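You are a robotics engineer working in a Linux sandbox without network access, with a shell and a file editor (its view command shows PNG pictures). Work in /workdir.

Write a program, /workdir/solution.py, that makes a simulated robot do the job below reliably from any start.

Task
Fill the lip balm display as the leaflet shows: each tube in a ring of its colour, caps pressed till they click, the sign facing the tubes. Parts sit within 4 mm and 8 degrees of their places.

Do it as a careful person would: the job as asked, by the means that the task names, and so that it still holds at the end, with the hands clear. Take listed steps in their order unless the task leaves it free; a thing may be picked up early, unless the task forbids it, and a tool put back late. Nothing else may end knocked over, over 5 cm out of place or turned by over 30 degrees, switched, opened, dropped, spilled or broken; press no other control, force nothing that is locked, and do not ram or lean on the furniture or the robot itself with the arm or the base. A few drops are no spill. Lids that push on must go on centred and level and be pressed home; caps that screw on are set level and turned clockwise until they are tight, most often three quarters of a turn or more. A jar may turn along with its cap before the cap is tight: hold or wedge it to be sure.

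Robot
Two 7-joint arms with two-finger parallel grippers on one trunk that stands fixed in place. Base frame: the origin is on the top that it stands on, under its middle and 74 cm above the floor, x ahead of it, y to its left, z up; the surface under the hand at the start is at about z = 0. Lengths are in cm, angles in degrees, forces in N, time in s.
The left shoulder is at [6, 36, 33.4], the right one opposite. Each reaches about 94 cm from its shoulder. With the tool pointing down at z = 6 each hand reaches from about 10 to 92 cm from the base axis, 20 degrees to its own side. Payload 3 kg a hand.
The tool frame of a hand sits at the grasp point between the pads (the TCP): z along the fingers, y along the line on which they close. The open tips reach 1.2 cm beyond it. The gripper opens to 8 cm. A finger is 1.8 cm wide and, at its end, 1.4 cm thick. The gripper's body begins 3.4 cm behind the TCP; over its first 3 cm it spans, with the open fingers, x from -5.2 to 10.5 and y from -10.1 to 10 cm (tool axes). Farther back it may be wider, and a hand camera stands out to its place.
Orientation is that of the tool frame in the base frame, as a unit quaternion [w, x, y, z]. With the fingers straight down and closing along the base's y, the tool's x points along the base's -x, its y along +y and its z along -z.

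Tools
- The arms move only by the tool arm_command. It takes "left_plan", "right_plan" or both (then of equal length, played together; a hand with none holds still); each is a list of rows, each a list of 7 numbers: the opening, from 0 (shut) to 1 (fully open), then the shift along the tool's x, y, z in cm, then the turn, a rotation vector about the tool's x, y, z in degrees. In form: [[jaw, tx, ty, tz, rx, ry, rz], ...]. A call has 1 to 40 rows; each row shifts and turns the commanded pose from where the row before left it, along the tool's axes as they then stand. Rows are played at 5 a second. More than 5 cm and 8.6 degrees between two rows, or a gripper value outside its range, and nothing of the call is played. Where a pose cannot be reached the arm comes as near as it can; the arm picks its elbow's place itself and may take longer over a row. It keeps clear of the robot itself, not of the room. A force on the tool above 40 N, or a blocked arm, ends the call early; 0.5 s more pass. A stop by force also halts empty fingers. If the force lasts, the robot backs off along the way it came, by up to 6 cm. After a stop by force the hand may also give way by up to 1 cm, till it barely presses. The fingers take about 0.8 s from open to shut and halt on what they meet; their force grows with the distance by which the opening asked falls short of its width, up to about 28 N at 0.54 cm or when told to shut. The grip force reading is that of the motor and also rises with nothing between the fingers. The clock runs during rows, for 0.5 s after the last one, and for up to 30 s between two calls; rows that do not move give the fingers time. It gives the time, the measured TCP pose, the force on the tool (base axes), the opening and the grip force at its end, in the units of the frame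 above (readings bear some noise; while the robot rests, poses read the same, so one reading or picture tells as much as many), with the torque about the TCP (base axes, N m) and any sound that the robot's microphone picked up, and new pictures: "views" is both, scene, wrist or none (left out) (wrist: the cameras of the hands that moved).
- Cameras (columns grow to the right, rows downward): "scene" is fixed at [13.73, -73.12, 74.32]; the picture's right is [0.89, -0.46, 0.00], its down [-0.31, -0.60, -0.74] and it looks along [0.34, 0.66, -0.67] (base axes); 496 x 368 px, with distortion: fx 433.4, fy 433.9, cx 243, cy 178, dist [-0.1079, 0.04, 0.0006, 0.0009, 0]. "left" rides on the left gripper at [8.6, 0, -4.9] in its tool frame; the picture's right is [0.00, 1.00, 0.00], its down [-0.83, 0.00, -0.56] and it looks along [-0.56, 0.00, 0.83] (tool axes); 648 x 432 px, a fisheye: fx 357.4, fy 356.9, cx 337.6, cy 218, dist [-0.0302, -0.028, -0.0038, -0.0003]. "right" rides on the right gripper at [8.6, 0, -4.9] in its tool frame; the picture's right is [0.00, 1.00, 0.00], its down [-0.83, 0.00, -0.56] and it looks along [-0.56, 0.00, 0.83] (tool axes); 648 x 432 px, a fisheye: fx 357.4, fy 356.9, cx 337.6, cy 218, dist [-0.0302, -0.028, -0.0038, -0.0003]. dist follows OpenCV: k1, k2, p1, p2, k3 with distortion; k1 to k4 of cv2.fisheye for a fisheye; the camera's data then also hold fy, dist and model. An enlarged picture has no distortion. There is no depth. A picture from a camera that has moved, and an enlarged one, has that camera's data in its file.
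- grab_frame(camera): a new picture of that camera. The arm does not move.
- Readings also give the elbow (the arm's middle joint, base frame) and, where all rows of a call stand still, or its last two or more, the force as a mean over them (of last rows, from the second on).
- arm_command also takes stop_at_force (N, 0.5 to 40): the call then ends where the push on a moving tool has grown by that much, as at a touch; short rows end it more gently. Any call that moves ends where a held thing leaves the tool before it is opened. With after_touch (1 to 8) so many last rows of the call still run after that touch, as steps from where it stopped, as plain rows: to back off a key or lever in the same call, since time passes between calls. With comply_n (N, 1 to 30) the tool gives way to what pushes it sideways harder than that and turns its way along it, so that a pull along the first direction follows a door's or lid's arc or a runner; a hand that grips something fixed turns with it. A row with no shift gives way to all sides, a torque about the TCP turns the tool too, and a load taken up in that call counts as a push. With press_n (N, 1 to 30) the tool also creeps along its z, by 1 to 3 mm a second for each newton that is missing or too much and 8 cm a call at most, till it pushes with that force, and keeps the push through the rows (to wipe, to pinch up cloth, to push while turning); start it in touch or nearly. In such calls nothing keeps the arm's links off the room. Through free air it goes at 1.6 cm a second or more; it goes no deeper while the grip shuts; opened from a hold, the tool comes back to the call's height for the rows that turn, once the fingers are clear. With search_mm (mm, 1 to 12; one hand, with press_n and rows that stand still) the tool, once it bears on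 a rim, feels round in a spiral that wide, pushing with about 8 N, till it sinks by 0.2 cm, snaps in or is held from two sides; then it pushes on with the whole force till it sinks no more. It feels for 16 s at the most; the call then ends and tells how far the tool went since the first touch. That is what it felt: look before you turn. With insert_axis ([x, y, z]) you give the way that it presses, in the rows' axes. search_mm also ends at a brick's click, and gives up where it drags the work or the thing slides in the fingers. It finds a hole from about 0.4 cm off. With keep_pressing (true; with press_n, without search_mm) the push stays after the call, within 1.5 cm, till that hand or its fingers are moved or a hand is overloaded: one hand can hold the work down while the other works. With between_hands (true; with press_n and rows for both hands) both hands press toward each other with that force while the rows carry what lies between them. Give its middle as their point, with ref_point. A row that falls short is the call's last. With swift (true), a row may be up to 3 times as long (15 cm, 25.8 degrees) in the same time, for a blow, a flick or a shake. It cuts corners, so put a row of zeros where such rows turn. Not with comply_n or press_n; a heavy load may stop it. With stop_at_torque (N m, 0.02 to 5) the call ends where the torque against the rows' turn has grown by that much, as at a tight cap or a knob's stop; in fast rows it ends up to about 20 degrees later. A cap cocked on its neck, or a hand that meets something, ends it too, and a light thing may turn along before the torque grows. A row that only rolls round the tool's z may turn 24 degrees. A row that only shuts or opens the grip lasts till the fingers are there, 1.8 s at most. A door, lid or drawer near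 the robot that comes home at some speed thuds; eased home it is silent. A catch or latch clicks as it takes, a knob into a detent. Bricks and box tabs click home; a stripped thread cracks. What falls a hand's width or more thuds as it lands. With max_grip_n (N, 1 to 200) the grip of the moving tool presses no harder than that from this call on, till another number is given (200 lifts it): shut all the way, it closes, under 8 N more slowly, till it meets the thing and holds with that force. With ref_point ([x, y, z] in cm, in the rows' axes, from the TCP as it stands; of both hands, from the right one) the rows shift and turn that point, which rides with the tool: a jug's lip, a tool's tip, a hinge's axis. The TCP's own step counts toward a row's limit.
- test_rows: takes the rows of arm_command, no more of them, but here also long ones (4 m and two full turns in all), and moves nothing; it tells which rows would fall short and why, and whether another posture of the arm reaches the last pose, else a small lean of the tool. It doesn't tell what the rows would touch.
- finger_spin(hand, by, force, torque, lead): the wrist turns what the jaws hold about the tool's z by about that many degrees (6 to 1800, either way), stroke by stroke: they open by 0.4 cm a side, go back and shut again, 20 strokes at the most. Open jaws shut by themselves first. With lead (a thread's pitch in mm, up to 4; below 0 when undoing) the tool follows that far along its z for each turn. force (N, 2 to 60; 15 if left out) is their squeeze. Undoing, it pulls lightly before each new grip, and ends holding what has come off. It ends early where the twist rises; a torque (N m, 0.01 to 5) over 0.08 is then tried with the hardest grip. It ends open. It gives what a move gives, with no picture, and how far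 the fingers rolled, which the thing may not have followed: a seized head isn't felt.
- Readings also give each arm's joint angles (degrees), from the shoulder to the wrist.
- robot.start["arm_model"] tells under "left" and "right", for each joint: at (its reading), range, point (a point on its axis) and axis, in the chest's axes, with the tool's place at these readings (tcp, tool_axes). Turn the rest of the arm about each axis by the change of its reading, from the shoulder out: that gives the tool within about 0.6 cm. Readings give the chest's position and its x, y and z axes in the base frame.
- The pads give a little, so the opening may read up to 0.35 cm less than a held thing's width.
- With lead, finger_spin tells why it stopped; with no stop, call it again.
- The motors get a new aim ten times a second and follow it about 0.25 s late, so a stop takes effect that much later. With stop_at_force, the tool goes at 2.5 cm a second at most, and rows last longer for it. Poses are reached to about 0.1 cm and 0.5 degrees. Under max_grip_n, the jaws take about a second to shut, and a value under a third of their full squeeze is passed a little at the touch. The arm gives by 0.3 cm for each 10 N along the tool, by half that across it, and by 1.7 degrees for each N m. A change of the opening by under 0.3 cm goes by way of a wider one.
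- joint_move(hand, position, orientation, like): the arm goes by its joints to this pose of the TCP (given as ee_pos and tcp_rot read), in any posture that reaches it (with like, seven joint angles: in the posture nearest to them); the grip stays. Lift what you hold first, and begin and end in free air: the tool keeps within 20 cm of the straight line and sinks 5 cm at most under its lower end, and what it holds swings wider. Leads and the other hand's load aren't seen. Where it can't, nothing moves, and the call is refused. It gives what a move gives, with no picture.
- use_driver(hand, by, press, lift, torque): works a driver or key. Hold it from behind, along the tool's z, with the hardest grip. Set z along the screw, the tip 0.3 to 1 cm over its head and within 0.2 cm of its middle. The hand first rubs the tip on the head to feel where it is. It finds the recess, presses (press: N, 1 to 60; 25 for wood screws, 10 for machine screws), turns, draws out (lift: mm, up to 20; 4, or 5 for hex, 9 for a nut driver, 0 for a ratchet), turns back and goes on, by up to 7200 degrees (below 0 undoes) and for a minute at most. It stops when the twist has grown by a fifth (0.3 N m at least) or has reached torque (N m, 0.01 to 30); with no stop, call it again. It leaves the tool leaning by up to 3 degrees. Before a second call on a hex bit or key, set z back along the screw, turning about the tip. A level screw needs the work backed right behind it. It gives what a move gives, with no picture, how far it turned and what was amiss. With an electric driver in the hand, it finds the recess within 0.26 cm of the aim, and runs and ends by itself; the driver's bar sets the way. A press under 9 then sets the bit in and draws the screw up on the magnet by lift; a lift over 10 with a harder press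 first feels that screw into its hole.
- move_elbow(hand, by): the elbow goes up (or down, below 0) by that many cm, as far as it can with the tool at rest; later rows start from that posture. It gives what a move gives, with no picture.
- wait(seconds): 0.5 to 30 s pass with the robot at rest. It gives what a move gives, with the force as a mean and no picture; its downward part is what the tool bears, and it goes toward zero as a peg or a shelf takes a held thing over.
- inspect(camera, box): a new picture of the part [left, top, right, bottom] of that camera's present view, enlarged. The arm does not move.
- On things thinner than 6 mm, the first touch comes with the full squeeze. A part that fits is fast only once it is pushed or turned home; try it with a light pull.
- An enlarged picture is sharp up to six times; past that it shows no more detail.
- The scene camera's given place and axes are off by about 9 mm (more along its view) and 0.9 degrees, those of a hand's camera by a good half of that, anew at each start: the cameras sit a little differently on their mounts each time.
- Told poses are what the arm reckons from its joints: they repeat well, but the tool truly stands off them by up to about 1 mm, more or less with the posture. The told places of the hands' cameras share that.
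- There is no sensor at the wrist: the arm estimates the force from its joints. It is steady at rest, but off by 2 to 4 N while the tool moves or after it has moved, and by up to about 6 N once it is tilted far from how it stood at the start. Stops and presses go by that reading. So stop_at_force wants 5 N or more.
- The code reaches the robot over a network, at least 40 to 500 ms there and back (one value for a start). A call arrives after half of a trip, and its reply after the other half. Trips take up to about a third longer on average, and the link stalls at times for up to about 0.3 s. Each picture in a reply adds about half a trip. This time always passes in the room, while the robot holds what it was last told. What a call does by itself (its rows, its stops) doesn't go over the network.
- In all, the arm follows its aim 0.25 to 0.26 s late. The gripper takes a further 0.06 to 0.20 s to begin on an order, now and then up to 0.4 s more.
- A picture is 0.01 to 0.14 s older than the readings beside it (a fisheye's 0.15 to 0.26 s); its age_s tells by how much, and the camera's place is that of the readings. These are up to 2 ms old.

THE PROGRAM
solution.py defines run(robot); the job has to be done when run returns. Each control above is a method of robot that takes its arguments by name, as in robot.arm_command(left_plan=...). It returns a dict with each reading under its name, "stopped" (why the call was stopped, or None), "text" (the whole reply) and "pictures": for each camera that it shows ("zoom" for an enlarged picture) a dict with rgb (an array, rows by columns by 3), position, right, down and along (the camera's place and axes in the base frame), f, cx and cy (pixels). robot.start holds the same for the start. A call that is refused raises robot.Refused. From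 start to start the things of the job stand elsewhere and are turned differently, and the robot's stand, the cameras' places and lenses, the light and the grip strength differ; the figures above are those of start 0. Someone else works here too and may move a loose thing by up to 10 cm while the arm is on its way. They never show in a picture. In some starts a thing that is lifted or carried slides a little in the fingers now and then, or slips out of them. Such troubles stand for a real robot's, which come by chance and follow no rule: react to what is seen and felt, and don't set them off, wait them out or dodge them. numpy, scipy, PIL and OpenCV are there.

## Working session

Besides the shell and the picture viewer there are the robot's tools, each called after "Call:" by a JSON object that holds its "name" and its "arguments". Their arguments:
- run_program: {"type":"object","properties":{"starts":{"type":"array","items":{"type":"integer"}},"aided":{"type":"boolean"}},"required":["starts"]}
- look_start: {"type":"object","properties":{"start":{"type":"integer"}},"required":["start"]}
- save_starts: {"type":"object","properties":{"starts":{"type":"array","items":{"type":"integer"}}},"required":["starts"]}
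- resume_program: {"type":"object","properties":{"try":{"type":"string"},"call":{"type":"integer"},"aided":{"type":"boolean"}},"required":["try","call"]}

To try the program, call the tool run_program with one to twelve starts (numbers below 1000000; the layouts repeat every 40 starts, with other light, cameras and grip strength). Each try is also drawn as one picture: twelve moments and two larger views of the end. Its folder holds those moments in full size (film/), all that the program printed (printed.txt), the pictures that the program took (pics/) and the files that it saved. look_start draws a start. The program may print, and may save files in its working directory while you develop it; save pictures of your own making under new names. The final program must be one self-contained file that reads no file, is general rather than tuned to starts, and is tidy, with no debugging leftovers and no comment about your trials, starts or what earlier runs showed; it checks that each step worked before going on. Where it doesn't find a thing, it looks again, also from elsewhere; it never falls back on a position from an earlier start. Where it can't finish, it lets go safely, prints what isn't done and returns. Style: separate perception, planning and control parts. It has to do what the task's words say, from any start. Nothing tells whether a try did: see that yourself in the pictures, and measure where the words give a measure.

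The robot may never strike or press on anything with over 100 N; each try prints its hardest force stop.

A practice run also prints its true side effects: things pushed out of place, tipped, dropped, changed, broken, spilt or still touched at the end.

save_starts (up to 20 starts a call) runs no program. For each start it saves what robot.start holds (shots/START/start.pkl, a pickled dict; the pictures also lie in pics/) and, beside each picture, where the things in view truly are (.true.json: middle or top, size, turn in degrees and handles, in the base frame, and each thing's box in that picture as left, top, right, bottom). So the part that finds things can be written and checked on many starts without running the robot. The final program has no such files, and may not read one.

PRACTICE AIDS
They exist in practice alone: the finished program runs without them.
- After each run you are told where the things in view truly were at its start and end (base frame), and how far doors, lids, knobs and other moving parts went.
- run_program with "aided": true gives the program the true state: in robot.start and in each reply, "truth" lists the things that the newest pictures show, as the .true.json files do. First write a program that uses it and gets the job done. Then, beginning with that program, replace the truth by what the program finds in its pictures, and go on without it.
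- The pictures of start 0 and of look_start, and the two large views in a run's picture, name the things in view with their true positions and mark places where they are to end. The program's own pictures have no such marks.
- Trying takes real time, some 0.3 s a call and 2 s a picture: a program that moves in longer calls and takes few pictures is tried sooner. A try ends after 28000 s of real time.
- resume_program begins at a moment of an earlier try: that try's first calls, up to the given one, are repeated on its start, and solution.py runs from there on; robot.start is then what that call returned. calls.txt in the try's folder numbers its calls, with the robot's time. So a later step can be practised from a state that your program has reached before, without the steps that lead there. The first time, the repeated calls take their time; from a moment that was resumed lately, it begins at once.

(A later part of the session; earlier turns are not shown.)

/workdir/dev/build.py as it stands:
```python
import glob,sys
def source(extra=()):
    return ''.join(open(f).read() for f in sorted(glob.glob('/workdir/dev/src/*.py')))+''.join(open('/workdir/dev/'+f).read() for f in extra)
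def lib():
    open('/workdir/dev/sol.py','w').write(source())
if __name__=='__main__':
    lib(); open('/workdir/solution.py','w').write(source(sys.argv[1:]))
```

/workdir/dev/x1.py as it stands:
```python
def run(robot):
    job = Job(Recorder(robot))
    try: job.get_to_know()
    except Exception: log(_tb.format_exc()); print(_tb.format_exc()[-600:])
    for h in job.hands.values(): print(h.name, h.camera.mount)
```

Call:
{"name": "run_program", "arguments": {"starts": [40,42,45,49,53,57,64,65,66], "aided": true}}

```text
start 40: the program ran to its end; ended at 103 s after 64 calls; force stops 0; side effects: none; picture: runs/011_start40/film.png
truly, at the start (base frame, cm): display block middle [35.5, -5.5, 2.3], turned -90.0 degrees; orange lip balm middle [18.3, -14.3, 3.0], turned 28.0 degrees; purple lip balm middle [21.9, -28.6, 3.0], turned 140.0 degrees; purple lip balm middle [46.8, -27.9, 3.5], turned 97.0 degrees; orange lip balm middle [25.1, -11.5, 3.0], turned 28.0 degrees; green lip balm middle [46.6, -12.0, 3.0], turned 35.0 degrees; orange lip balm middle [38.1, -19.9, 3.0], turned 167.0 degrees; green lip balm middle [27.9, -29.1, 3.5], turned 38.0 degrees; lip balm sign middle [42.2, 27.3, 6.5], turned -86.0 degrees; lip balm cap middle [31.0, 8.6, 1.1], turned 102.0 degrees; lip balm cap middle [45.5, 3.3, 1.1], turned -175.0 degrees; lip balm cap middle [49.6, -4.5, 1.1], turned 62.0 degrees; lip balm cap middle [45.1, 25.5, 1.6], turned -62.0 degrees; lip balm cap middle [18.8, 6.3, 1.1], turned -30.0 degrees; lip balm cap middle [30.4, 12.9, 1.1], turned -114.0 degrees; lip balm cap middle [44.9, 7.8, 1.1], turned -106.0 degrees
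truly, at the end (base frame, cm): display block middle [35.5, -5.5, 2.3], turned -90.0 degrees; orange lip balm middle [18.3, -14.3, 3.0], turned 28.0 degrees; purple lip balm middle [21.9, -28.6, 3.0], turned 140.0 degrees; purple lip balm middle [46.8, -27.9, 3.5], turned 97.0 degrees; orange lip balm middle [25.1, -11.5, 3.0], turned 28.0 degrees; green lip balm middle [46.6, -12.0, 3.0], turned 35.0 degrees; orange lip balm middle [38.1, -19.9, 3.0], turned 167.0 degrees; green lip balm middle [27.9, -29.1, 3.5], turned 38.0 degrees; lip balm sign middle [42.2, 27.3, 6.5], turned -86.0 degrees; lip balm cap middle [31.0, 8.6, 1.1], turned 102.0 degrees; lip balm cap middle [45.5, 3.3, 1.1], turned -175.0 degrees; lip balm cap middle [49.6, -4.5, 1.1], turned 62.0 degrees; lip balm cap middle [45.1, 25.5, 1.6], turned -62.0 degrees; lip balm cap middle [18.8, 6.3, 1.1], turned -30.0 degrees; lip balm cap middle [30.4, 12.9, 1.1], turned -114.0 degrees; lip balm cap middle [44.9, 7.8, 1.1], turned -106.0 degrees
left [ 0.75 -0.01 -0.29  0.19 -0.27  0.32]
right [ 0.79  0.05 -1.02  0.08  0.24 -0.39]

start 42: the program ran to its end; ended at 88 s after 65 calls; force stops 0; side effects: none; picture: runs/011_start42/film.png
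truly, at the start (base frame, cm): display block middle [30.0, -10.4, 2.3], turned 91.0 degrees; orange lip balm middle [50.9, -40.8, 3.0], turned -117.0 degrees; purple lip balm middle [49.3, -15.2, 3.0], turned 59.0 degrees; purple lip balm middle [41.3, -17.7, 3.0], turned -138.0 degrees; orange lip balm middle [46.1, -43.5, 3.5], turned 74.0 degrees; green lip balm middle [31.1, -44.5, 3.5], turned -145.0 degrees; orange lip balm middle [33.4, -51.0, 3.0], turned 98.0 degrees; green lip balm middle [51.1, -33.0, 3.0], turned 122.0 degrees; lip balm sign middle [43.5, 18.5, 6.5], turned -90.0 degrees; lip balm cap middle [50.8, 6.0, 1.1], turned 1.0 degrees; lip balm cap middle [46.2, -5.7, 1.1], turned -36.0 degrees; lip balm cap middle [34.1, 5.9, 0.8], turned 95.0 degrees; lip balm cap middle [18.2, 23.5, 1.1], turned -5.0 degrees; lip balm cap middle [43.8, 30.8, 1.1], turned -109.0 degrees; lip balm cap middle [21.8, 5.7, 1.1], turned 20.0 degrees; lip balm cap middle [29.7, 13.2, 1.6], turned -16.0 degrees
truly, at the end (base frame, cm): display block middle [30.0, -10.4, 2.3], turned 91.0 degrees; orange lip balm middle [50.9, -40.8, 3.0], turned -117.0 degrees; purple lip balm middle [49.3, -15.2, 3.0], turned 59.0 degrees; purple lip balm middle [41.3, -17.7, 3.0], turned -138.0 degrees; orange lip balm middle [46.1, -43.5, 3.5], turned 74.0 degrees; green lip balm middle [31.1, -44.5, 3.5], turned -145.0 degrees; orange lip balm middle [33.4, -51.0, 3.0], turned 98.0 degrees; green lip balm middle [51.1, -33.0, 3.0], turned 122.0 degrees; lip balm sign middle [43.5, 18.5, 6.5], turned -90.0 degrees; lip balm cap middle [50.8, 6.0, 1.1], turned 1.0 degrees; lip balm cap middle [46.2, -5.7, 1.1], turned -36.0 degrees; lip balm cap middle [34.1, 5.9, 0.8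], turned 95.0 degrees; lip balm cap middle [18.2, 23.5, 1.1], turned -5.0 degrees; lip balm cap middle [43.8, 30.8, 1.1], turned -109.0 degrees; lip balm cap middle [21.8, 5.7, 1.1], turned 20.0 degrees; lip balm cap middle [29.7, 13.2, 1.6], turned -16.0 degrees
left [-0.1   0.13 -0.29 -0.07  0.24  0.01]
right [-0.29  0.19  1.46  0.1  -0.28 -0.48]

start 45: the program ran to its end; ended at 100 s after 65 calls; force stops 0; side effects: none; picture: runs/011_start45/film.png
truly, at the start (base frame, cm): display block middle [41.9, 0.3, 2.3], turned -65.0 degrees; orange lip balm middle [41.1, -27.1, 3.5], turned -111.0 degrees; purple lip balm middle [31.9, -41.7, 3.0], turned 122.0 degrees; purple lip balm middle [28.3, -10.7, 3.0], turned 180.0 degrees; orange lip balm middle [38.2, -37.0, 3.5], turned 107.0 degrees; green lip balm middle [44.3, -16.9, 3.0], turned 77.0 degrees; orange lip balm middle [22.2, -25.2, 3.0], turned -150.0 degrees; green lip balm middle [51.1, -19.3, 3.0], turned 48.0 degrees; lip balm sign middle [43.9, 30.7, 6.5], turned -95.0 degrees; lip balm cap middle [41.8, 37.1, 1.6], turned -71.0 degrees; lip balm cap middle [32.1, 15.2, 1.1], turned 171.0 degrees; lip balm cap middle [50.0, 23.0, 0.8], turned -86.0 degrees; lip balm cap middle [24.8, 12.6, 1.1], turned -14.0 degrees; lip balm cap middle [52.7, 18.1, 1.1], turned -46.0 degrees; display leaflet middle [64.0, -20.5, 13.3], turned -90.0 degrees; pink sock middle [61.5, 20.8, 1.6], its own corners (two of the hem, then the upper outer ends) [[68.4, 19.8, 1.0], [57.7, 18.8, 4.9], [65.8, 20.7, 0.2], [65.9, 15.2, 0.9]], the middle of its top edge [61.1, 25.2, 0.1], 40% lying open
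truly, at the end (base frame, cm): display block middle [41.9, 0.3, 2.3], turned -65.0 degrees; orange lip balm middle [41.1, -27.1, 3.5], turned -111.0 degrees; purple lip balm middle [31.9, -41.7, 3.0], turned 122.0 degrees; purple lip balm middle [28.3, -10.7, 3.0], turned 180.0 degrees; orange lip balm middle [38.2, -37.0, 3.5], turned 107.0 degrees; green lip balm middle [44.3, -16.9, 3.0], turned 77.0 degrees; orange lip balm middle [22.2, -25.2, 3.0], turned -150.0 degrees; green lip balm middle [51.1, -19.3, 3.0], turned 48.0 degrees; lip balm sign middle [43.9, 30.7, 6.5], turned -95.0 degrees; lip balm cap middle [41.8, 37.1, 1.6], turned -71.0 degrees; lip balm cap middle [32.1, 15.2, 1.1], turned 171.0 degrees; lip balm cap middle [22.2, 27.5, 1.1], turned -64.0 degrees; lip balm cap middle [50.0, 23.0, 0.8], turned -86.0 degrees; lip balm cap middle [24.8, 12.6, 1.1], turned -14.0 degrees; lip balm cap middle [52.7, 18.1, 1.1], turned -46.0 degrees; lip balm cap middle [18.7, 21.6, 1.1], turned 91.0 degrees
left [ 0.15  0.64  0.63  0.17 -0.12  0.52]
right [ 0.15 -0.23  0.26  0.27 -0.24  0.35]

start 49: the program ran to its end; ended at 114 s after 65 calls; force stops 0; side effects: none; picture: runs/011_start49/film.png
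truly, at the start (base frame, cm): display block middle [18.6, 3.0, 2.3], turned -119.0 degrees; orange lip balm middle [20.6, -34.5, 3.0], turned 136.0 degrees; purple lip balm middle [37.6, -8.8, 3.0], turned -159.0 degrees; purple lip balm middle [51.1, -2.9, 3.0], turned 39.0 degrees; orange lip balm middle [32.1, -45.3, 3.0], turned -159.0 degrees; green lip balm middle [45.0, -10.7, 3.0], turned 172.0 degrees; orange lip balm middle [51.7, -42.1, 3.0], turned -130.0 degrees; green lip balm middle [32.0, -35.0, 3.5], turned 115.0 degrees; lip balm sign middle [40.3, 27.5, 6.5], turned -90.0 degrees; lip balm cap middle [35.9, 40.3, 1.1], turned 166.0 degrees; lip balm cap middle [55.7, 12.8, 1.1], turned 10.0 degrees; lip balm cap middle [42.1, 4.6, 1.1], turned 49.0 degrees; lip balm cap middle [42.6, 12.8, 1.1], turned 40.0 degrees; lip balm cap middle [45.1, 23.5, 1.1], turned -146.0 degrees; lip balm cap middle [43.8, -6.9, 1.1], turned 64.0 degrees; lip balm cap middle [53.8, 18.7, 1.1], turned 158.0 degrees
truly, at the end (base frame, cm): display block middle [18.6, 3.0, 2.3], turned -119.0 degrees; orange lip balm middle [20.6, -34.5, 3.0], turned 136.0 degrees; purple lip balm middle [37.6, -8.8, 3.0], turned -159.0 degrees; purple lip balm middle [51.1, -2.9, 3.0], turned 39.0 degrees; orange lip balm middle [32.1, -45.3, 3.0], turned -159.0 degrees; green lip balm middle [45.0, -10.7, 3.0], turned 172.0 degrees; orange lip balm middle [51.7, -42.1, 3.0], turned -130.0 degrees; green lip balm middle [32.0, -35.0, 3.5], turned 115.0 degrees; lip balm sign middle [40.3, 27.5, 6.5], turned -90.0 degrees; lip balm cap middle [35.9, 40.3, 1.1], turned 166.0 degrees; lip balm cap middle [55.7, 12.8, 1.1], turned 10.0 degrees; lip balm cap middle [42.1, 4.6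, 1.1], turned 49.0 degrees; lip balm cap middle [42.6, 12.8, 1.1], turned 40.0 degrees; lip balm cap middle [45.1, 23.5, 1.1], turned -146.0 degrees; lip balm cap middle [43.8, -6.9, 1.1], turned 64.0 degrees; lip balm cap middle [53.8, 18.7, 1.1], turned 158.0 degrees
left [ 0.24  0.28 -0.15  0.   -0.11  0.56]
right [-0.38 -0.24  0.46 -0.1  -0.41  0.73]

start 53: the program ran to its end; ended at 7 s after 3 calls; force stops 0; side effects: none; picture: runs/011_start53/film.png
truly, at the start (base frame, cm): display block middle [28.8, -4.4, 2.3], turned -1.0 degrees; orange lip balm middle [22.8, -25.5, 3.5], turned 116.0 degrees; purple lip balm middle [29.6, -32.0, 3.5], turned -164.0 degrees; purple lip balm middle [43.3, -6.1, 3.0], turned -51.0 degrees; orange lip balm middle [17.2, -18.3, 3.0], turned 92.0 degrees; green lip balm middle [42.9, -12.0, 3.0], turned 85.0 degrees; orange lip balm middle [23.2, -21.6, 3.5], turned -158.0 degrees; green lip balm middle [13.5, -15.5, 3.0], turned 152.0 degrees; lip balm sign middle [38.5, 35.3, 6.5], turned -86.0 degrees; lip balm cap middle [20.1, 7.6, 1.1], turned 28.0 degrees; lip balm cap middle [34.3, 21.4, 1.1], turned -52.0 degrees; lip balm cap middle [34.2, 42.6, 1.6], turned -172.0 degrees; lip balm cap middle [30.1, 16.6, 1.1], turned 152.0 degrees; lip balm cap middle [16.0, 31.3, 1.1], turned -19.0 degrees; lip balm cap middle [34.9, 34.9, 1.6], turned -127.0 degrees; lip balm cap middle [45.4, 17.0, 1.1], turned 127.0 degrees
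truly, at the end (base frame, cm): display block middle [28.8, -4.4, 2.3], turned -1.0 degrees; orange lip balm middle [22.8, -25.5, 3.5], turned 116.0 degrees; purple lip balm middle [29.6, -32.0, 3.5], turned -164.0 degrees; purple lip balm middle [43.3, -6.1, 3.0], turned -51.0 degrees; orange lip balm middle [17.2, -18.3, 3.0], turned 92.0 degrees; green lip balm middle [42.9, -12.0, 3.0], turned 85.0 degrees; orange lip balm middle [23.2, -21.6, 3.5], turned -158.0 degrees; green lip balm middle [13.5, -15.5, 3.0], turned 152.0 degrees; lip balm sign middle [38.5, 35.3, 6.5], turned -86.0 degrees; lip balm cap middle [20.1, 7.6, 1.1], turned 28.0 degrees; lip balm cap middle [34.3, 21.4, 1.1], turned -52.0 degrees; lip balm cap middle [34.2, 42.6, 1.6], turned -172.0 degrees; lip balm cap middle [30.1, 16.6, 1.1], turned 152.0 degrees; lip balm cap middle [16.0, 31.3, 1.1], turned -19.0 degrees; lip balm cap middle [34.9, 34.9, 1.6], turned -127.0 degrees; lip balm cap middle [45.4, 17.0, 1.1], turned 127.0 degrees
et_to_know
    views = self.survey_views()
  File "solution.py", line 1560, in survey_views
    self.fly(hand, pose.shifted(-pose.axes @ LENS))
    ~~~~~~~~^^^^^^^^^^^^^^^^^^^^^^^^^^^^^^^^^^^^^^^
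  File "solution.py", line 1531, in fly
    hand.go(*hand.arm.sweep(hand.pose, goal))
    ~~~~~~~^^^^^^^^^^^^^^^^^^^^^^^^^^^^^^^^^^
  File "solution.py", line 1478, in go
    raise Trouble(f"the {self.name} arm was stopped: {stopped}")
<run_path>.Trouble: the left arm was stopped: stopped in row 4 (left hand): the arm was blocked (hand on something outside); the commanded pose is now the measured one

left [0. 0. 0. 0. 0. 0.]
right [0. 0. 0. 0. 0. 0.]

start 57: the program ran to its end; ended at 7 s after 3 calls; force stops 0; side effects: none; picture: runs/011_start57/film.png
truly, at the start (base frame, cm): display block middle [30.5, -5.6, 2.3], turned -89.0 degrees; orange lip balm middle [29.8, -21.6, 3.0], turned -81.0 degrees; purple lip balm middle [44.4, -18.2, 3.0], turned 36.0 degrees; purple lip balm middle [24.7, -19.4, 3.0], turned -88.0 degrees; orange lip balm middle [33.3, -22.0, 3.0], turned -32.0 degrees; green lip balm middle [21.2, -37.9, 3.5], turned 88.0 degrees; orange lip balm middle [44.9, -35.5, 3.0], turned 6.0 degrees; green lip balm middle [33.8, -47.2, 3.5], turned 30.0 degrees; lip balm sign middle [38.5, 23.5, 6.5], turned -90.0 degrees; lip balm cap middle [44.2, 11.2, 1.1], turned -132.0 degrees; lip balm cap middle [45.9, 17.1, 1.1], turned 55.0 degrees; lip balm cap middle [17.1, 32.6, 1.1], turned 43.0 degrees; lip balm cap middle [19.5, 5.4, 1.1], turned -4.0 degrees; lip balm cap middle [26.1, 29.6, 1.6], turned 68.0 degrees; lip balm cap middle [17.0, 13.2, 1.1], turned -63.0 degrees; display leaflet middle [59.0, -25.5, 13.3], turned -90.0 degrees
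truly, at the end (base frame, cm): display block middle [30.5, -5.6, 2.3], turned -89.0 degrees; orange lip balm middle [29.8, -21.6, 3.0], turned -81.0 degrees; purple lip balm middle [44.4, -18.2, 3.0], turned 36.0 degrees; purple lip balm middle [24.7, -19.4, 3.0], turned -88.0 degrees; orange lip balm middle [33.3, -22.0, 3.0], turned -32.0 degrees; green lip balm middle [21.2, -37.9, 3.5], turned 88.0 degrees; orange lip balm middle [44.9, -35.5, 3.0], turned 6.0 degrees; green lip balm middle [33.8, -47.2, 3.5], turned 30.0 degrees; lip balm sign middle [38.5, 23.5, 6.5], turned -90.0 degrees; lip balm cap middle [44.2, 11.2, 1.1], turned -132.0 degrees; lip balm cap middle [45.9, 17.1, 1.1], turned 55.0 degrees; pink sock middle [56.5, 15.8, 1.6], its own corners (two of the hem, then the upper outer ends) [[63.4, 14.8, 1.0], [52.7, 13.8, 4.9], [60.8, 15.7, 0.2], [60.9, 10.2, 0.9]], the middle of its top edge [56.1, 20.2, 0.1], 40% lying open; green face cloth middle [27.9, -57.5, 3.1], its own corners [[30.6, -53.0, 0.3], [20.6, -54.2, 0.3], [21.8, -62.5, 0.3], [38.4, -56.8, 0.5]], 18% lying open; brown parts tray middle [31.5, 23.5, 1.7], turned -90.0 degrees; yellow parts tray middle [29.1, -37.8, 1.0], turned -106.0 degrees; pink sock middle [49.7, 45.1, 1.1], its own corners (two of the hem, then the upper outer ends) [[41.9, 41.3, 0.3], [52.3, 44.8, 1.9], [51.6, 43.4, 0.2], [50.0, 45.3, 0.1]], the middle of its top edge [49.9, 53.2, 0.5], 45% lying open
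et_to_know
    views = self.survey_views()
  File "solution.py", line 1560, in survey_views
    self.fly(hand, pose.shifted(-pose.axes @ LENS))
    ~~~~~~~~^^^^^^^^^^^^^^^^^^^^^^^^^^^^^^^^^^^^^^^
  File "solution.py", line 1531, in fly
    hand.go(*hand.arm.sweep(hand.pose, goal))
    ~~~~~~~^^^^^^^^^^^^^^^^^^^^^^^^^^^^^^^^^^
  File "solution.py", line 1478, in go
    raise Trouble(f"the {self.name} arm was stopped: {stopped}")
<run_path>.Trouble: the left arm was stopped: stopped in row 4 (left hand): the arm was blocked (hand on something outside); the commanded pose is now the measured one

left [0. 0. 0. 0. 0. 0.]
right [0. 0. 0. 0. 0. 0.]

start 64: the program ran to its end; ended at 7 s after 2 calls; force stops 0; side effects: none; picture: runs/011_start64/film.png
truly, at the start (base frame, cm): display block middle [34.1, 7.2, 2.3], turned -133.0 degrees; orange lip balm middle [22.4, -26.5, 3.5], turned 27.0 degrees; purple lip balm middle [40.7, -28.8, 3.5], turned 159.0 degrees; purple lip balm middle [46.3, -20.2, 3.0], turned 38.0 degrees; orange lip balm middle [37.0, -36.3, 3.0], turned -168.0 degrees; green lip balm middle [12.5, -14.9, 3.0], turned -62.0 degrees; orange lip balm middle [27.6, -19.7, 3.5], turned -14.0 degrees; green lip balm middle [14.7, -9.1, 3.0], turned -146.0 degrees; lip balm sign middle [37.9, 32.2, 6.5], turned -93.0 degrees; lip balm cap middle [23.7, 28.4, 1.6], turned 52.0 degrees; lip balm cap middle [12.3, 10.1, 1.1], turned 125.0 degrees; lip balm cap middle [33.4, 34.0, 1.6], turned 94.0 degrees; lip balm cap middle [19.9, -7.8, 1.1], turned -11.0 degrees; lip balm cap middle [26.4, 45.9, 1.1], turned -44.0 degrees; lip balm cap middle [21.4, 37.9, 1.6], turned -160.0 degrees; lip balm cap middle [45.5, 38.7,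 1.1], turned 33.0 degrees
truly, at the end (base frame, cm): display block middle [34.1, 7.2, 2.3], turned -133.0 degrees; orange lip balm middle [22.4, -26.5, 3.5], turned 27.0 degrees; purple lip balm middle [40.7, -28.8, 3.5], turned 159.0 degrees; purple lip balm middle [46.3, -20.2, 3.0], turned 38.0 degrees; orange lip balm middle [37.0, -36.3, 3.0], turned -168.0 degrees; green lip balm middle [12.5, -14.9, 3.0], turned -62.0 degrees; orange lip balm middle [27.6, -19.7, 3.5], turned -14.0 degrees; green lip balm middle [14.7, -9.1, 3.0], turned -146.0 degrees; lip balm sign middle [37.9, 32.2, 6.5], turned -93.0 degrees; lip balm cap middle [23.7, 28.4, 1.6], turned 52.0 degrees; lip balm cap middle [12.3, 10.1, 1.1], turned 125.0 degrees; lip balm cap middle [33.4, 34.0, 1.6], turned 94.0 degrees; lip balm cap middle [19.9, -7.8, 1.1], turned -11.0 degrees; lip balm cap middle [26.4, 45.9, 1.1], turned -44.0 degrees; lip balm cap middle [21.4, 37.9, 1.6], turned -160.0 degrees; lip balm cap middle [45.5, 38.7, 1.1], turned 33.0 degrees
et_to_know
    views = self.survey_views()
  File "solution.py", line 1560, in survey_views
    self.fly(hand, pose.shifted(-pose.axes @ LENS))
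    ~~~~~~~~^^^^^^^^^^^^^^^^^^^^^^^^^^^^^^^^^^^^^^^
  File "solution.py", line 1531, in fly
    hand.go(*hand.arm.sweep(hand.pose, goal))
    ~~~~~~~^^^^^^^^^^^^^^^^^^^^^^^^^^^^^^^^^^
  File "solution.py", line 1478, in go
    raise Trouble(f"the {self.name} arm was stopped: {stopped}")
<run_path>.Trouble: the left arm was stopped: stopped in row 5 (left hand): the arm was blocked (hand on something outside); the commanded pose is now the measured one

left [0. 0. 0. 0. 0. 0.]
right [0. 0. 0. 0. 0. 0.]

start 65: the program ran to its end; ended at 100 s after 64 calls; force stops 0; side effects: none; picture: runs/011_start65/film.png
truly, at the start (base frame, cm): display block middle [33.3, 2.0, 2.3], turned -9.0 degrees; orange lip balm middle [41.5, -13.1, 3.0], turned 18.0 degrees; purple lip balm middle [36.2, -14.9, 3.0], turned 139.0 degrees; purple lip balm middle [20.4, -25.6, 3.0], turned 19.0 degrees; orange lip balm middle [27.4, -17.0, 3.0], turned 7.0 degrees; green lip balm middle [41.6, -24.3, 3.5], turned 3.0 degrees; orange lip balm middle [39.9, -35.0, 3.5], turned -87.0 degrees; green lip balm middle [23.4, -30.5, 3.0], turned 89.0 degrees; lip balm sign middle [43.5, 27.6, 6.5], turned -90.0 degrees; lip balm cap middle [52.2, 8.9, 1.1], turned -107.0 degrees; lip balm cap middle [23.1, 20.5, 0.8], turned -87.0 degrees; lip balm cap middle [56.8, 11.2, 1.1], turned -1.0 degrees; lip balm cap middle [28.8, -12.7, 1.1], turned 93.0 degrees; lip balm cap middle [40.6, 13.8, 1.1], turned -44.0 degrees; lip balm cap middle [21.1, 29.0, 1.1], turned -19.0 degrees; lip balm cap middle [32.7, 35.9, 1.6], turned -92.0 degrees
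truly, at the end (base frame, cm): display block middle [33.3, 2.0, 2.3], turned -9.0 degrees; orange lip balm middle [41.5, -13.1, 3.0], turned 18.0 degrees; purple lip balm middle [36.2, -14.9, 3.0], turned 139.0 degrees; purple lip balm middle [20.4, -25.6, 3.0], turned 19.0 degrees; orange lip balm middle [27.4, -17.0, 3.0], turned 7.0 degrees; green lip balm middle [41.6, -24.3, 3.5], turned 3.0 degrees; orange lip balm middle [39.9, -35.0, 3.5], turned -87.0 degrees; green lip balm middle [23.4, -30.5, 3.0], turned 89.0 degrees; lip balm sign middle [43.5, 27.6, 6.5], turned -90.0 degrees; lip balm cap middle [52.2, 8.9, 1.1], turned -107.0 degrees; lip balm cap middle [23.1, 20.5, 0.8], turned -87.0 degrees; lip balm cap middle [56.8, 11.2, 1.1], turned -1.0 degrees; lip balm cap middle [28.8, -12.7, 1.1], turned 93.0 degrees; lip balm cap middle [40.6, 13.8, 1.1], turned -44.0 degrees; lip balm cap middle [21.1, 29.0, 1.1], turned -19.0 degrees; lip balm cap middle [32.7, 35.9, 1.6], turned -92.0 degrees
left [ 0.19 -0.09 -0.23 -0.26 -0.02 -0.14]
right [-0.35  0.21  0.71 -0.28 -0.06 -0.2 ]

start 66: the program ran to its end; ended at 116 s after 65 calls; force stops 0; side effects: none; picture: runs/011_start66/film.png
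truly, at the start (base frame, cm): display block middle [41.5, -6.2, 2.3], turned 67.0 degrees; orange lip balm middle [42.0, -28.1, 3.0], turned -85.0 degrees; purple lip balm middle [41.7, -41.8, 3.5], turned -74.0 degrees; purple lip balm middle [18.6, -13.2, 3.0], turned 23.0 degrees; orange lip balm middle [22.1, -23.8, 3.0], turned 68.0 degrees; green lip balm middle [51.0, -49.2, 3.0], turned -40.0 degrees; orange lip balm middle [38.5, -25.4, 3.0], turned 71.0 degrees; green lip balm middle [48.2, -26.3, 3.0], turned 31.0 degrees; lip balm sign middle [43.5, 18.2, 6.5], turned -92.0 degrees; lip balm cap middle [46.2, 17.2, 1.6], turned 149.0 degrees; lip balm cap middle [33.2, 27.2, 1.6], turned -124.0 degrees; lip balm cap middle [27.5, -20.8, 1.1], turned -120.0 degrees; lip balm cap middle [46.2, 25.4, 1.6], turned -91.0 degrees; lip balm cap middle [24.8, 25.5, 1.1], turned 10.0 degrees; lip balm cap middle [40.5, 21.2, 1.6], turned -174.0 degrees; lip balm cap middle [21.0, 9.1, 1.1], turned -95.0 degrees
truly, at the end (base frame, cm): display block middle [41.5, -6.2, 2.3], turned 67.0 degrees; orange lip balm middle [42.0, -28.1, 3.0], turned -85.0 degrees; purple lip balm middle [41.7, -41.8, 3.5], turned -74.0 degrees; purple lip balm middle [18.6, -13.2, 3.0], turned 23.0 degrees; orange lip balm middle [22.1, -23.8, 3.0], turned 68.0 degrees; green lip balm middle [51.0, -49.2, 3.0], turned -40.0 degrees; orange lip balm middle [38.5, -25.4, 3.0], turned 71.0 degrees; green lip balm middle [48.2, -26.3, 3.0], turned 31.0 degrees; lip balm sign middle [43.5, 18.2, 6.5], turned -92.0 degrees; lip balm cap middle [46.2, 17.2, 1.6], turned 149.0 degrees; lip balm cap middle [33.2, 27.2, 1.6], turned -124.0 degrees; lip balm cap middle [27.5, -20.8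, 1.1], turned -120.0 degrees; lip balm cap middle [46.2, 25.4, 1.6], turned -91.0 degrees; lip balm cap middle [24.8, 25.5, 1.1], turned 10.0 degrees; lip balm cap middle [40.5, 21.2, 1.6], turned -174.0 degrees; lip balm cap middle [21.0, 9.1, 1.1], turned -95.0 degrees
left [ 0.97 -0.06 -0.42  0.25  0.17 -0.24]
right [ 0.25 -0.12 -0.11  0.12 -0.58 -0.15]
```

```bash
cd /workdir/dev && wc -l src/* rec.py x1.py build.py && cat src/0_head.py src/1_geometry.py
```

```text
   15 src/0_head.py
  336 src/1_geometry.py
  570 src/2_perception.py
  471 src/3_planning.py
  202 src/4_control.py
   30 rec.py
    5 x1.py
    7 build.py
 1636 total
"""Fill the lip balm display: back row, its caps, front row, its caps, sign.

The file has four parts: geometry (shapes and the things of the job),
perception (what the hand cameras show), planning (where a hand can go) and
control (moving, gripping, fitting, and the order of the job).
Lengths are in cm, angles in degrees, forces in N, all in the base frame.
"""
from dataclasses import dataclass, field, replace
from functools import cached_property, lru_cache
from itertools import product

import cv2
import numpy as np
from scipy import ndimage
from scipy.spatial.transform import Rotation


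# =============================================================================
# Geometry
# =============================================================================

HANDS = ("left", "right")
UP = np.array([0.0, 0.0, 1.0])
FINGERS_DOWN = np.diag([-1.0, 1.0, -1.0])
PAD_MIDDLE = 0.3

LENGTH = {"tube": 6.0, "cap": 2.1}
RADIUS = {"tube": 0.8, "cap": 0.83}
BODY_LENGTH, NECK_RADIUS, BALM_RADIUS = 4.6, 0.64, 0.515
CAPPED_LENGTH = 6.75

BLOCK_HALF_LENGTH, BLOCK_HALF_WIDTH, BLOCK_STEP = 10.5, 6.8, -1.6
BACK_HEIGHT, FRONT_HEIGHT = 4.6, 2.8
RINGS = np.array([(u, 1.0, BACK_HEIGHT) for u in (-6.9, -2.3, 2.3, 6.9)]
                 + [(u, -4.2, FRONT_HEIGHT) for u in (-4.6, 0.0, 4.6)])
ROWS = (range(0, 4), range(4, 7))
RING_RADIUS, HOLE_DEPTH = 1.275, 1.6
SLOT = np.array([0.0, 5.6, BACK_HEIGHT])

SIGN_HALF = np.array([6.9, 0.2, 6.0])
FLOWER_HEIGHT, FLOWER_RADIUS = -1.1, 1.3
TRAY_FLOOR, TRAY_RIM = 0.5, 1.1
LEAFLET_LEAN, LEAFLET_LENGTH = 26.8, 30.0


def norms(vectors):
    return np.sqrt(np.einsum("...i,...i", vectors, vectors))


def unit(vectors):
    return vectors / (norms(vectors)[..., None] + 1e-12)


def wrap(angle, middle=0.0):
    return (angle - middle + 180.0) % 360.0 - 180.0 + middle


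def ramp(value, low, high):
    return np.clip((value - low) / (high - low), 0.0, 1.0)


def turned(vector):
    return Rotation.from_rotvec(vector, degrees=True).as_matrix()


def about_y(angle):
    c, s = np.cos(np.radians(angle)), np.sin(np.radians(angle))
    return np.array([[c, 0.0, s], [0.0, 1.0, 0.0], [-s, 0.0, c]])


def about_z(angle):
    c, s = np.cos(np.radians(angle)), np.sin(np.radians(angle))
    return np.array([[c, -s, 0.0], [s, c, 0.0], [0.0, 0.0, 1.0]])


def direction(azimuth, tilt=90.0):
    """Unit vector that leans from the vertical by tilt toward azimuth."""
    a, t = np.broadcast_arrays(np.radians(azimuth), np.radians(tilt))
    return np.stack([np.sin(t) * np.cos(a), np.sin(t) * np.sin(a), np.cos(t)], -1)


def heading(v):
    return float(np.degrees(np.arctan2(v[1], v[0])))


def angle_between(a, b):
    return float(np.degrees(np.arccos(np.clip(unit(a) @ unit(b), -1.0, 1.0))))


def lattice(*axes):
    return np.stack(np.meshgrid(*axes, indexing="ij"), -1).reshape(-1, len(axes))


def spread(low, high, step):
    return np.linspace(low, high, int(np.ceil((high - low) / step - 1e-9)) + 1)


@dataclass(frozen=True, eq=False)
class Pose:
    """Tool pose that closes level. Pitch lifts the camera's side of the hand."""
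    at: np.ndarray
    yaw: float
    pitch: float = 0.0

    @cached_property
    def axes(self):
        return about_z(self.yaw) @ about_y(self.pitch) @ FINGERS_DOWN

    def shifted(self, by):
        return Pose(self.at + by, self.yaw, self.pitch)

    def at_height(self, z):
        return self.shifted((z - self.at[2]) * UP)


@dataclass(eq=False)
class Box:
    centre: np.ndarray
    axes: np.ndarray
    half: np.ndarray

    @property
    def span(self):
        return float(np.linalg.norm(self.half))

    def distance(self, points):
        q = np.abs((points - self.centre) @ self.axes) - self.half
        deepest = np.maximum(np.maximum(q[..., 0], q[..., 1]), q[..., 2])
        return norms(np.maximum(q, 0.0)) + np.minimum(deepest, 0.0)

    def skin(self, step):
        grid = lattice(*(spread(-h, h, step) for h in self.half))
        outer = (np.abs(grid) > np.asarray(self.half) - 1e-6).any(1)
        return self.centre + grid[outer] @ self.axes.T


@dataclass(eq=False)
class Rod:
    centre: np.ndarray
    axis: np.ndarray
    radius: float
    half: float

    @property
    def span(self):
        return float(np.hypot(self.radius, self.half))

    def distance(self, points):
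        offset = points - self.centre
        along = offset @ self.axis
        radial = np.sqrt(np.maximum(norms(offset) ** 2 - along ** 2, 0.0)) - self.radius
        axial = np.abs(along) - self.half
        return (np.hypot(np.maximum(radial, 0.0), np.maximum(axial, 0.0))
                + np.minimum(np.maximum(radial, axial), 0.0))

    def skin(self, step):
        across = np.linalg.svd(self.axis[None])[2][1:]
        count = max(12, int(6.3 * self.radius / step))
        rim = direction(np.arange(count) * 360.0 / count)[:, :2] @ across * self.radius
        along = spread(-self.half, self.half, step)[:, None, None] * self.axis
        return (self.centre + rim + along).reshape(-1, 3)


@dataclass(eq=False)
class Part:
    """A tube or a cap; its axis runs toward the balm or the closed end."""
    kind: str
    colour: str
    centre: np.ndarray
    axis: np.ndarray
    score: float = 0.0

    @property
    def shape(self):
        return Rod(self.centre, self.axis, RADIUS[self.kind], LENGTH[self.kind] / 2)

    @property
    def foot(self):
        return self.centre - self.axis * LENGTH[self.kind] / 2

    @property
    def top(self):
        return self.centre + self.axis * LENGTH[self.kind] / 2

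    @property
    def upright(self):
        return self.axis[2] > 0.98

    @property
    def name(self):
        return f"{self.colour} {self.kind}"

    def moved(self, axes, shift):
        return replace(self, centre=axes @ self.centre + shift, axis=axes @ self.axis)


@dataclass(eq=False)
class Sign:
    """The sign's axes: x along its width, y out of its back, z toward its top."""
    centre: np.ndarray
    axes: np.ndarray
    kind = name = "sign"

    @property
    def shape(self):
        return Box(self.centre, self.axes, SIGN_HALF)

    @property
    def axis(self):
        return self.axes[:, 2]

    @property
    def foot(self):
        return self.centre - self.axis * SIGN_HALF[2]

    @property
    def yaw(self):
        return heading(self.axes[:, 0])

    def holder(self):
        return Box(self.foot + 1.0 * UP, about_z(self.yaw), np.array([4.1, 0.85, 1.55]))

    def moved(self, axes, shift):
        return Sign(axes @ self.centre + shift, axes @ self.axes)


@dataclass(eq=False)
class Block:
    """The display's axes: x along its rows, y toward its slot."""
    origin: np.ndarray
    yaw: float

    def place(self, local):
        return self.origin + np.asarray(local) @ about_z(self.yaw).T

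    def shapes(self):
        tiers = ((BLOCK_STEP, BLOCK_HALF_WIDTH, BACK_HEIGHT),
                 (-BLOCK_HALF_WIDTH, BLOCK_STEP, FRONT_HEIGHT))
        return [Box(self.place([0.0, (near + far) / 2, top / 2]), about_z(self.yaw),
                    np.array([BLOCK_HALF_LENGTH, (far - near) / 2, top / 2]))
                for near, far, top in tiers]

    def seat(self, ring, kind, colour):
        """The tube, or its cap, as it sits in a ring when the job is done."""
        height = LENGTH["tube"] / 2 if kind == "tube" else CAPPED_LENGTH - LENGTH["cap"] / 2
        return Part(kind, colour, self.place(RINGS[ring]) + (height - HOLE_DEPTH) * UP, UP)

    def sign_seat(self):
        return Sign(self.place(SLOT) + (SIGN_HALF[2] - HOLE_DEPTH) * UP, about_z(self.yaw))


def finger_shapes(at, axes, gap):
    """Rough boxes round both fingers, for telling what they hide."""
    boxes = (((0.0, 0.7, 0.3), (0.9, 0.7, 0.9)), ((0.0, 1.35, -2.0), (1.1, 1.35, 1.4)))
    return [Box(at + axes @ [x, side * (gap / 2 + y), z], axes, np.array(half))
            for side in (-1, 1) for (x, y, z), half in boxes]


class Grid:
    """A raster over the work area."""
    STEP = 0.25
    LOW, HIGH = np.array([8.0, -64.0]), np.array([68.0, 64.0])
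    SHAPE = tuple(((HIGH - LOW) / STEP).astype(int) + 1)

    @classmethod
    def point(cls, cell):
        return cls.LOW + np.asarray(cell) * cls.STEP

    @classmethod
    def cell(cls, points):
        index = np.rint((points[..., :2] - cls.LOW) / cls.STEP).astype(int)
        return tuple(np.moveaxis(np.clip(index, 0, np.array(cls.SHAPE) - 1), -1, 0))

    @classmethod
    def plane(cls, z):
        xy = cls.point(np.moveaxis(np.indices(cls.SHAPE), 0, -1))
        return np.dstack([xy, np.full(cls.SHAPE, z)])

    @classmethod
    def disc(cls, radius):
        reach = int(radius / cls.STEP)
        return (np.hypot(*np.mgrid[-reach:reach + 1, -reach:reach + 1]) * cls.STEP
                <= radius).astype(np.uint8)


class Clutter:
    """Low things that are no part of the job, as footprints at a few heights."""
    LEVELS = (0.9, 1.7, 2.6, 3.6, 4.6)
    centre, span = np.zeros(3), np.inf

    def __init__(self, footprints):
        self.gaps = [(ndimage.distance_transform_edt(~taken) - 0.5) * Grid.STEP if taken.any()
                     else np.full(Grid.SHAPE, 99.0) for taken in footprints]

    def distance(self, points):
        cell = Grid.cell(points)
        return np.min([np.hypot(np.maximum(gap[cell], 0.0), np.maximum(points[..., 2] - z, 0.0))
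                       for z, gap in zip(self.LEVELS, self.gaps)], axis=0)


@dataclass
class Scene:
    """What is known of the table."""
    robot: list
    block: Block = None
    colours: list = None
    tubes: set = field(default_factory=set)
    caps: set = field(default_factory=set)
    loose: list = field(default_factory=list)
    sign: Sign = None
    holder: Box = None
    leaflet: Box = None
    trays: list = field(default_factory=list)
    clutter: Clutter = None

    def floor(self, points):
        height = np.zeros(np.shape(points)[:-1])
        for tray in self.trays:
            inside = np.abs((points - tray.centre) @ tray.axes)[..., :2] < tray.half[:2]
            height[inside.all(-1)] = TRAY_FLOOR
        return height

    def rims(self):
        rims = []
        for tray, k, side in product(self.trays, (0, 1), (-1, 1)):
            half = np.array([*tray.half[:2], TRAY_RIM / 2])
            half[k] = 0.25
            centre = tray.centre + side * (tray.half[k] - 0.25) * tray.axes[:, k]
            rims.append(Box(np.array([*centre[:2], TRAY_RIM / 2]), tray.axes, half))
        return rims

    def fitted(self, but=None):
        shapes = []
        for ring in self.tubes - {but}:
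            foot = self.block.seat(ring, "tube", "").foot
            stack = (((CAPPED_LENGTH, RADIUS["cap"]),) if ring in self.caps
                     else ((BODY_LENGTH, RADIUS["tube"]), (LENGTH["tube"], NECK_RADIUS)))
            shapes += [Rod(foot + top / 2 * UP, UP, radius, top / 2) for top, radius in stack]
        return shapes

    def large(self, but=None):
        sign = self.sign.shape if self.sign and self.sign is not but else None
        block = self.block.shapes() if self.block else []
        return self.robot + block + [s for s in (sign, self.holder, self.leaflet) if s]

    def solids(self, but=None, ring=None):
        return (self.large(but) + self.fitted(ring) + self.rims()
                + [part.shape for part in self.loose if part is not but])

    def obstacles(self, but=None, ring=None):
        return self.solids(but, ring) + ([self.clutter] if self.clutter else [])
```

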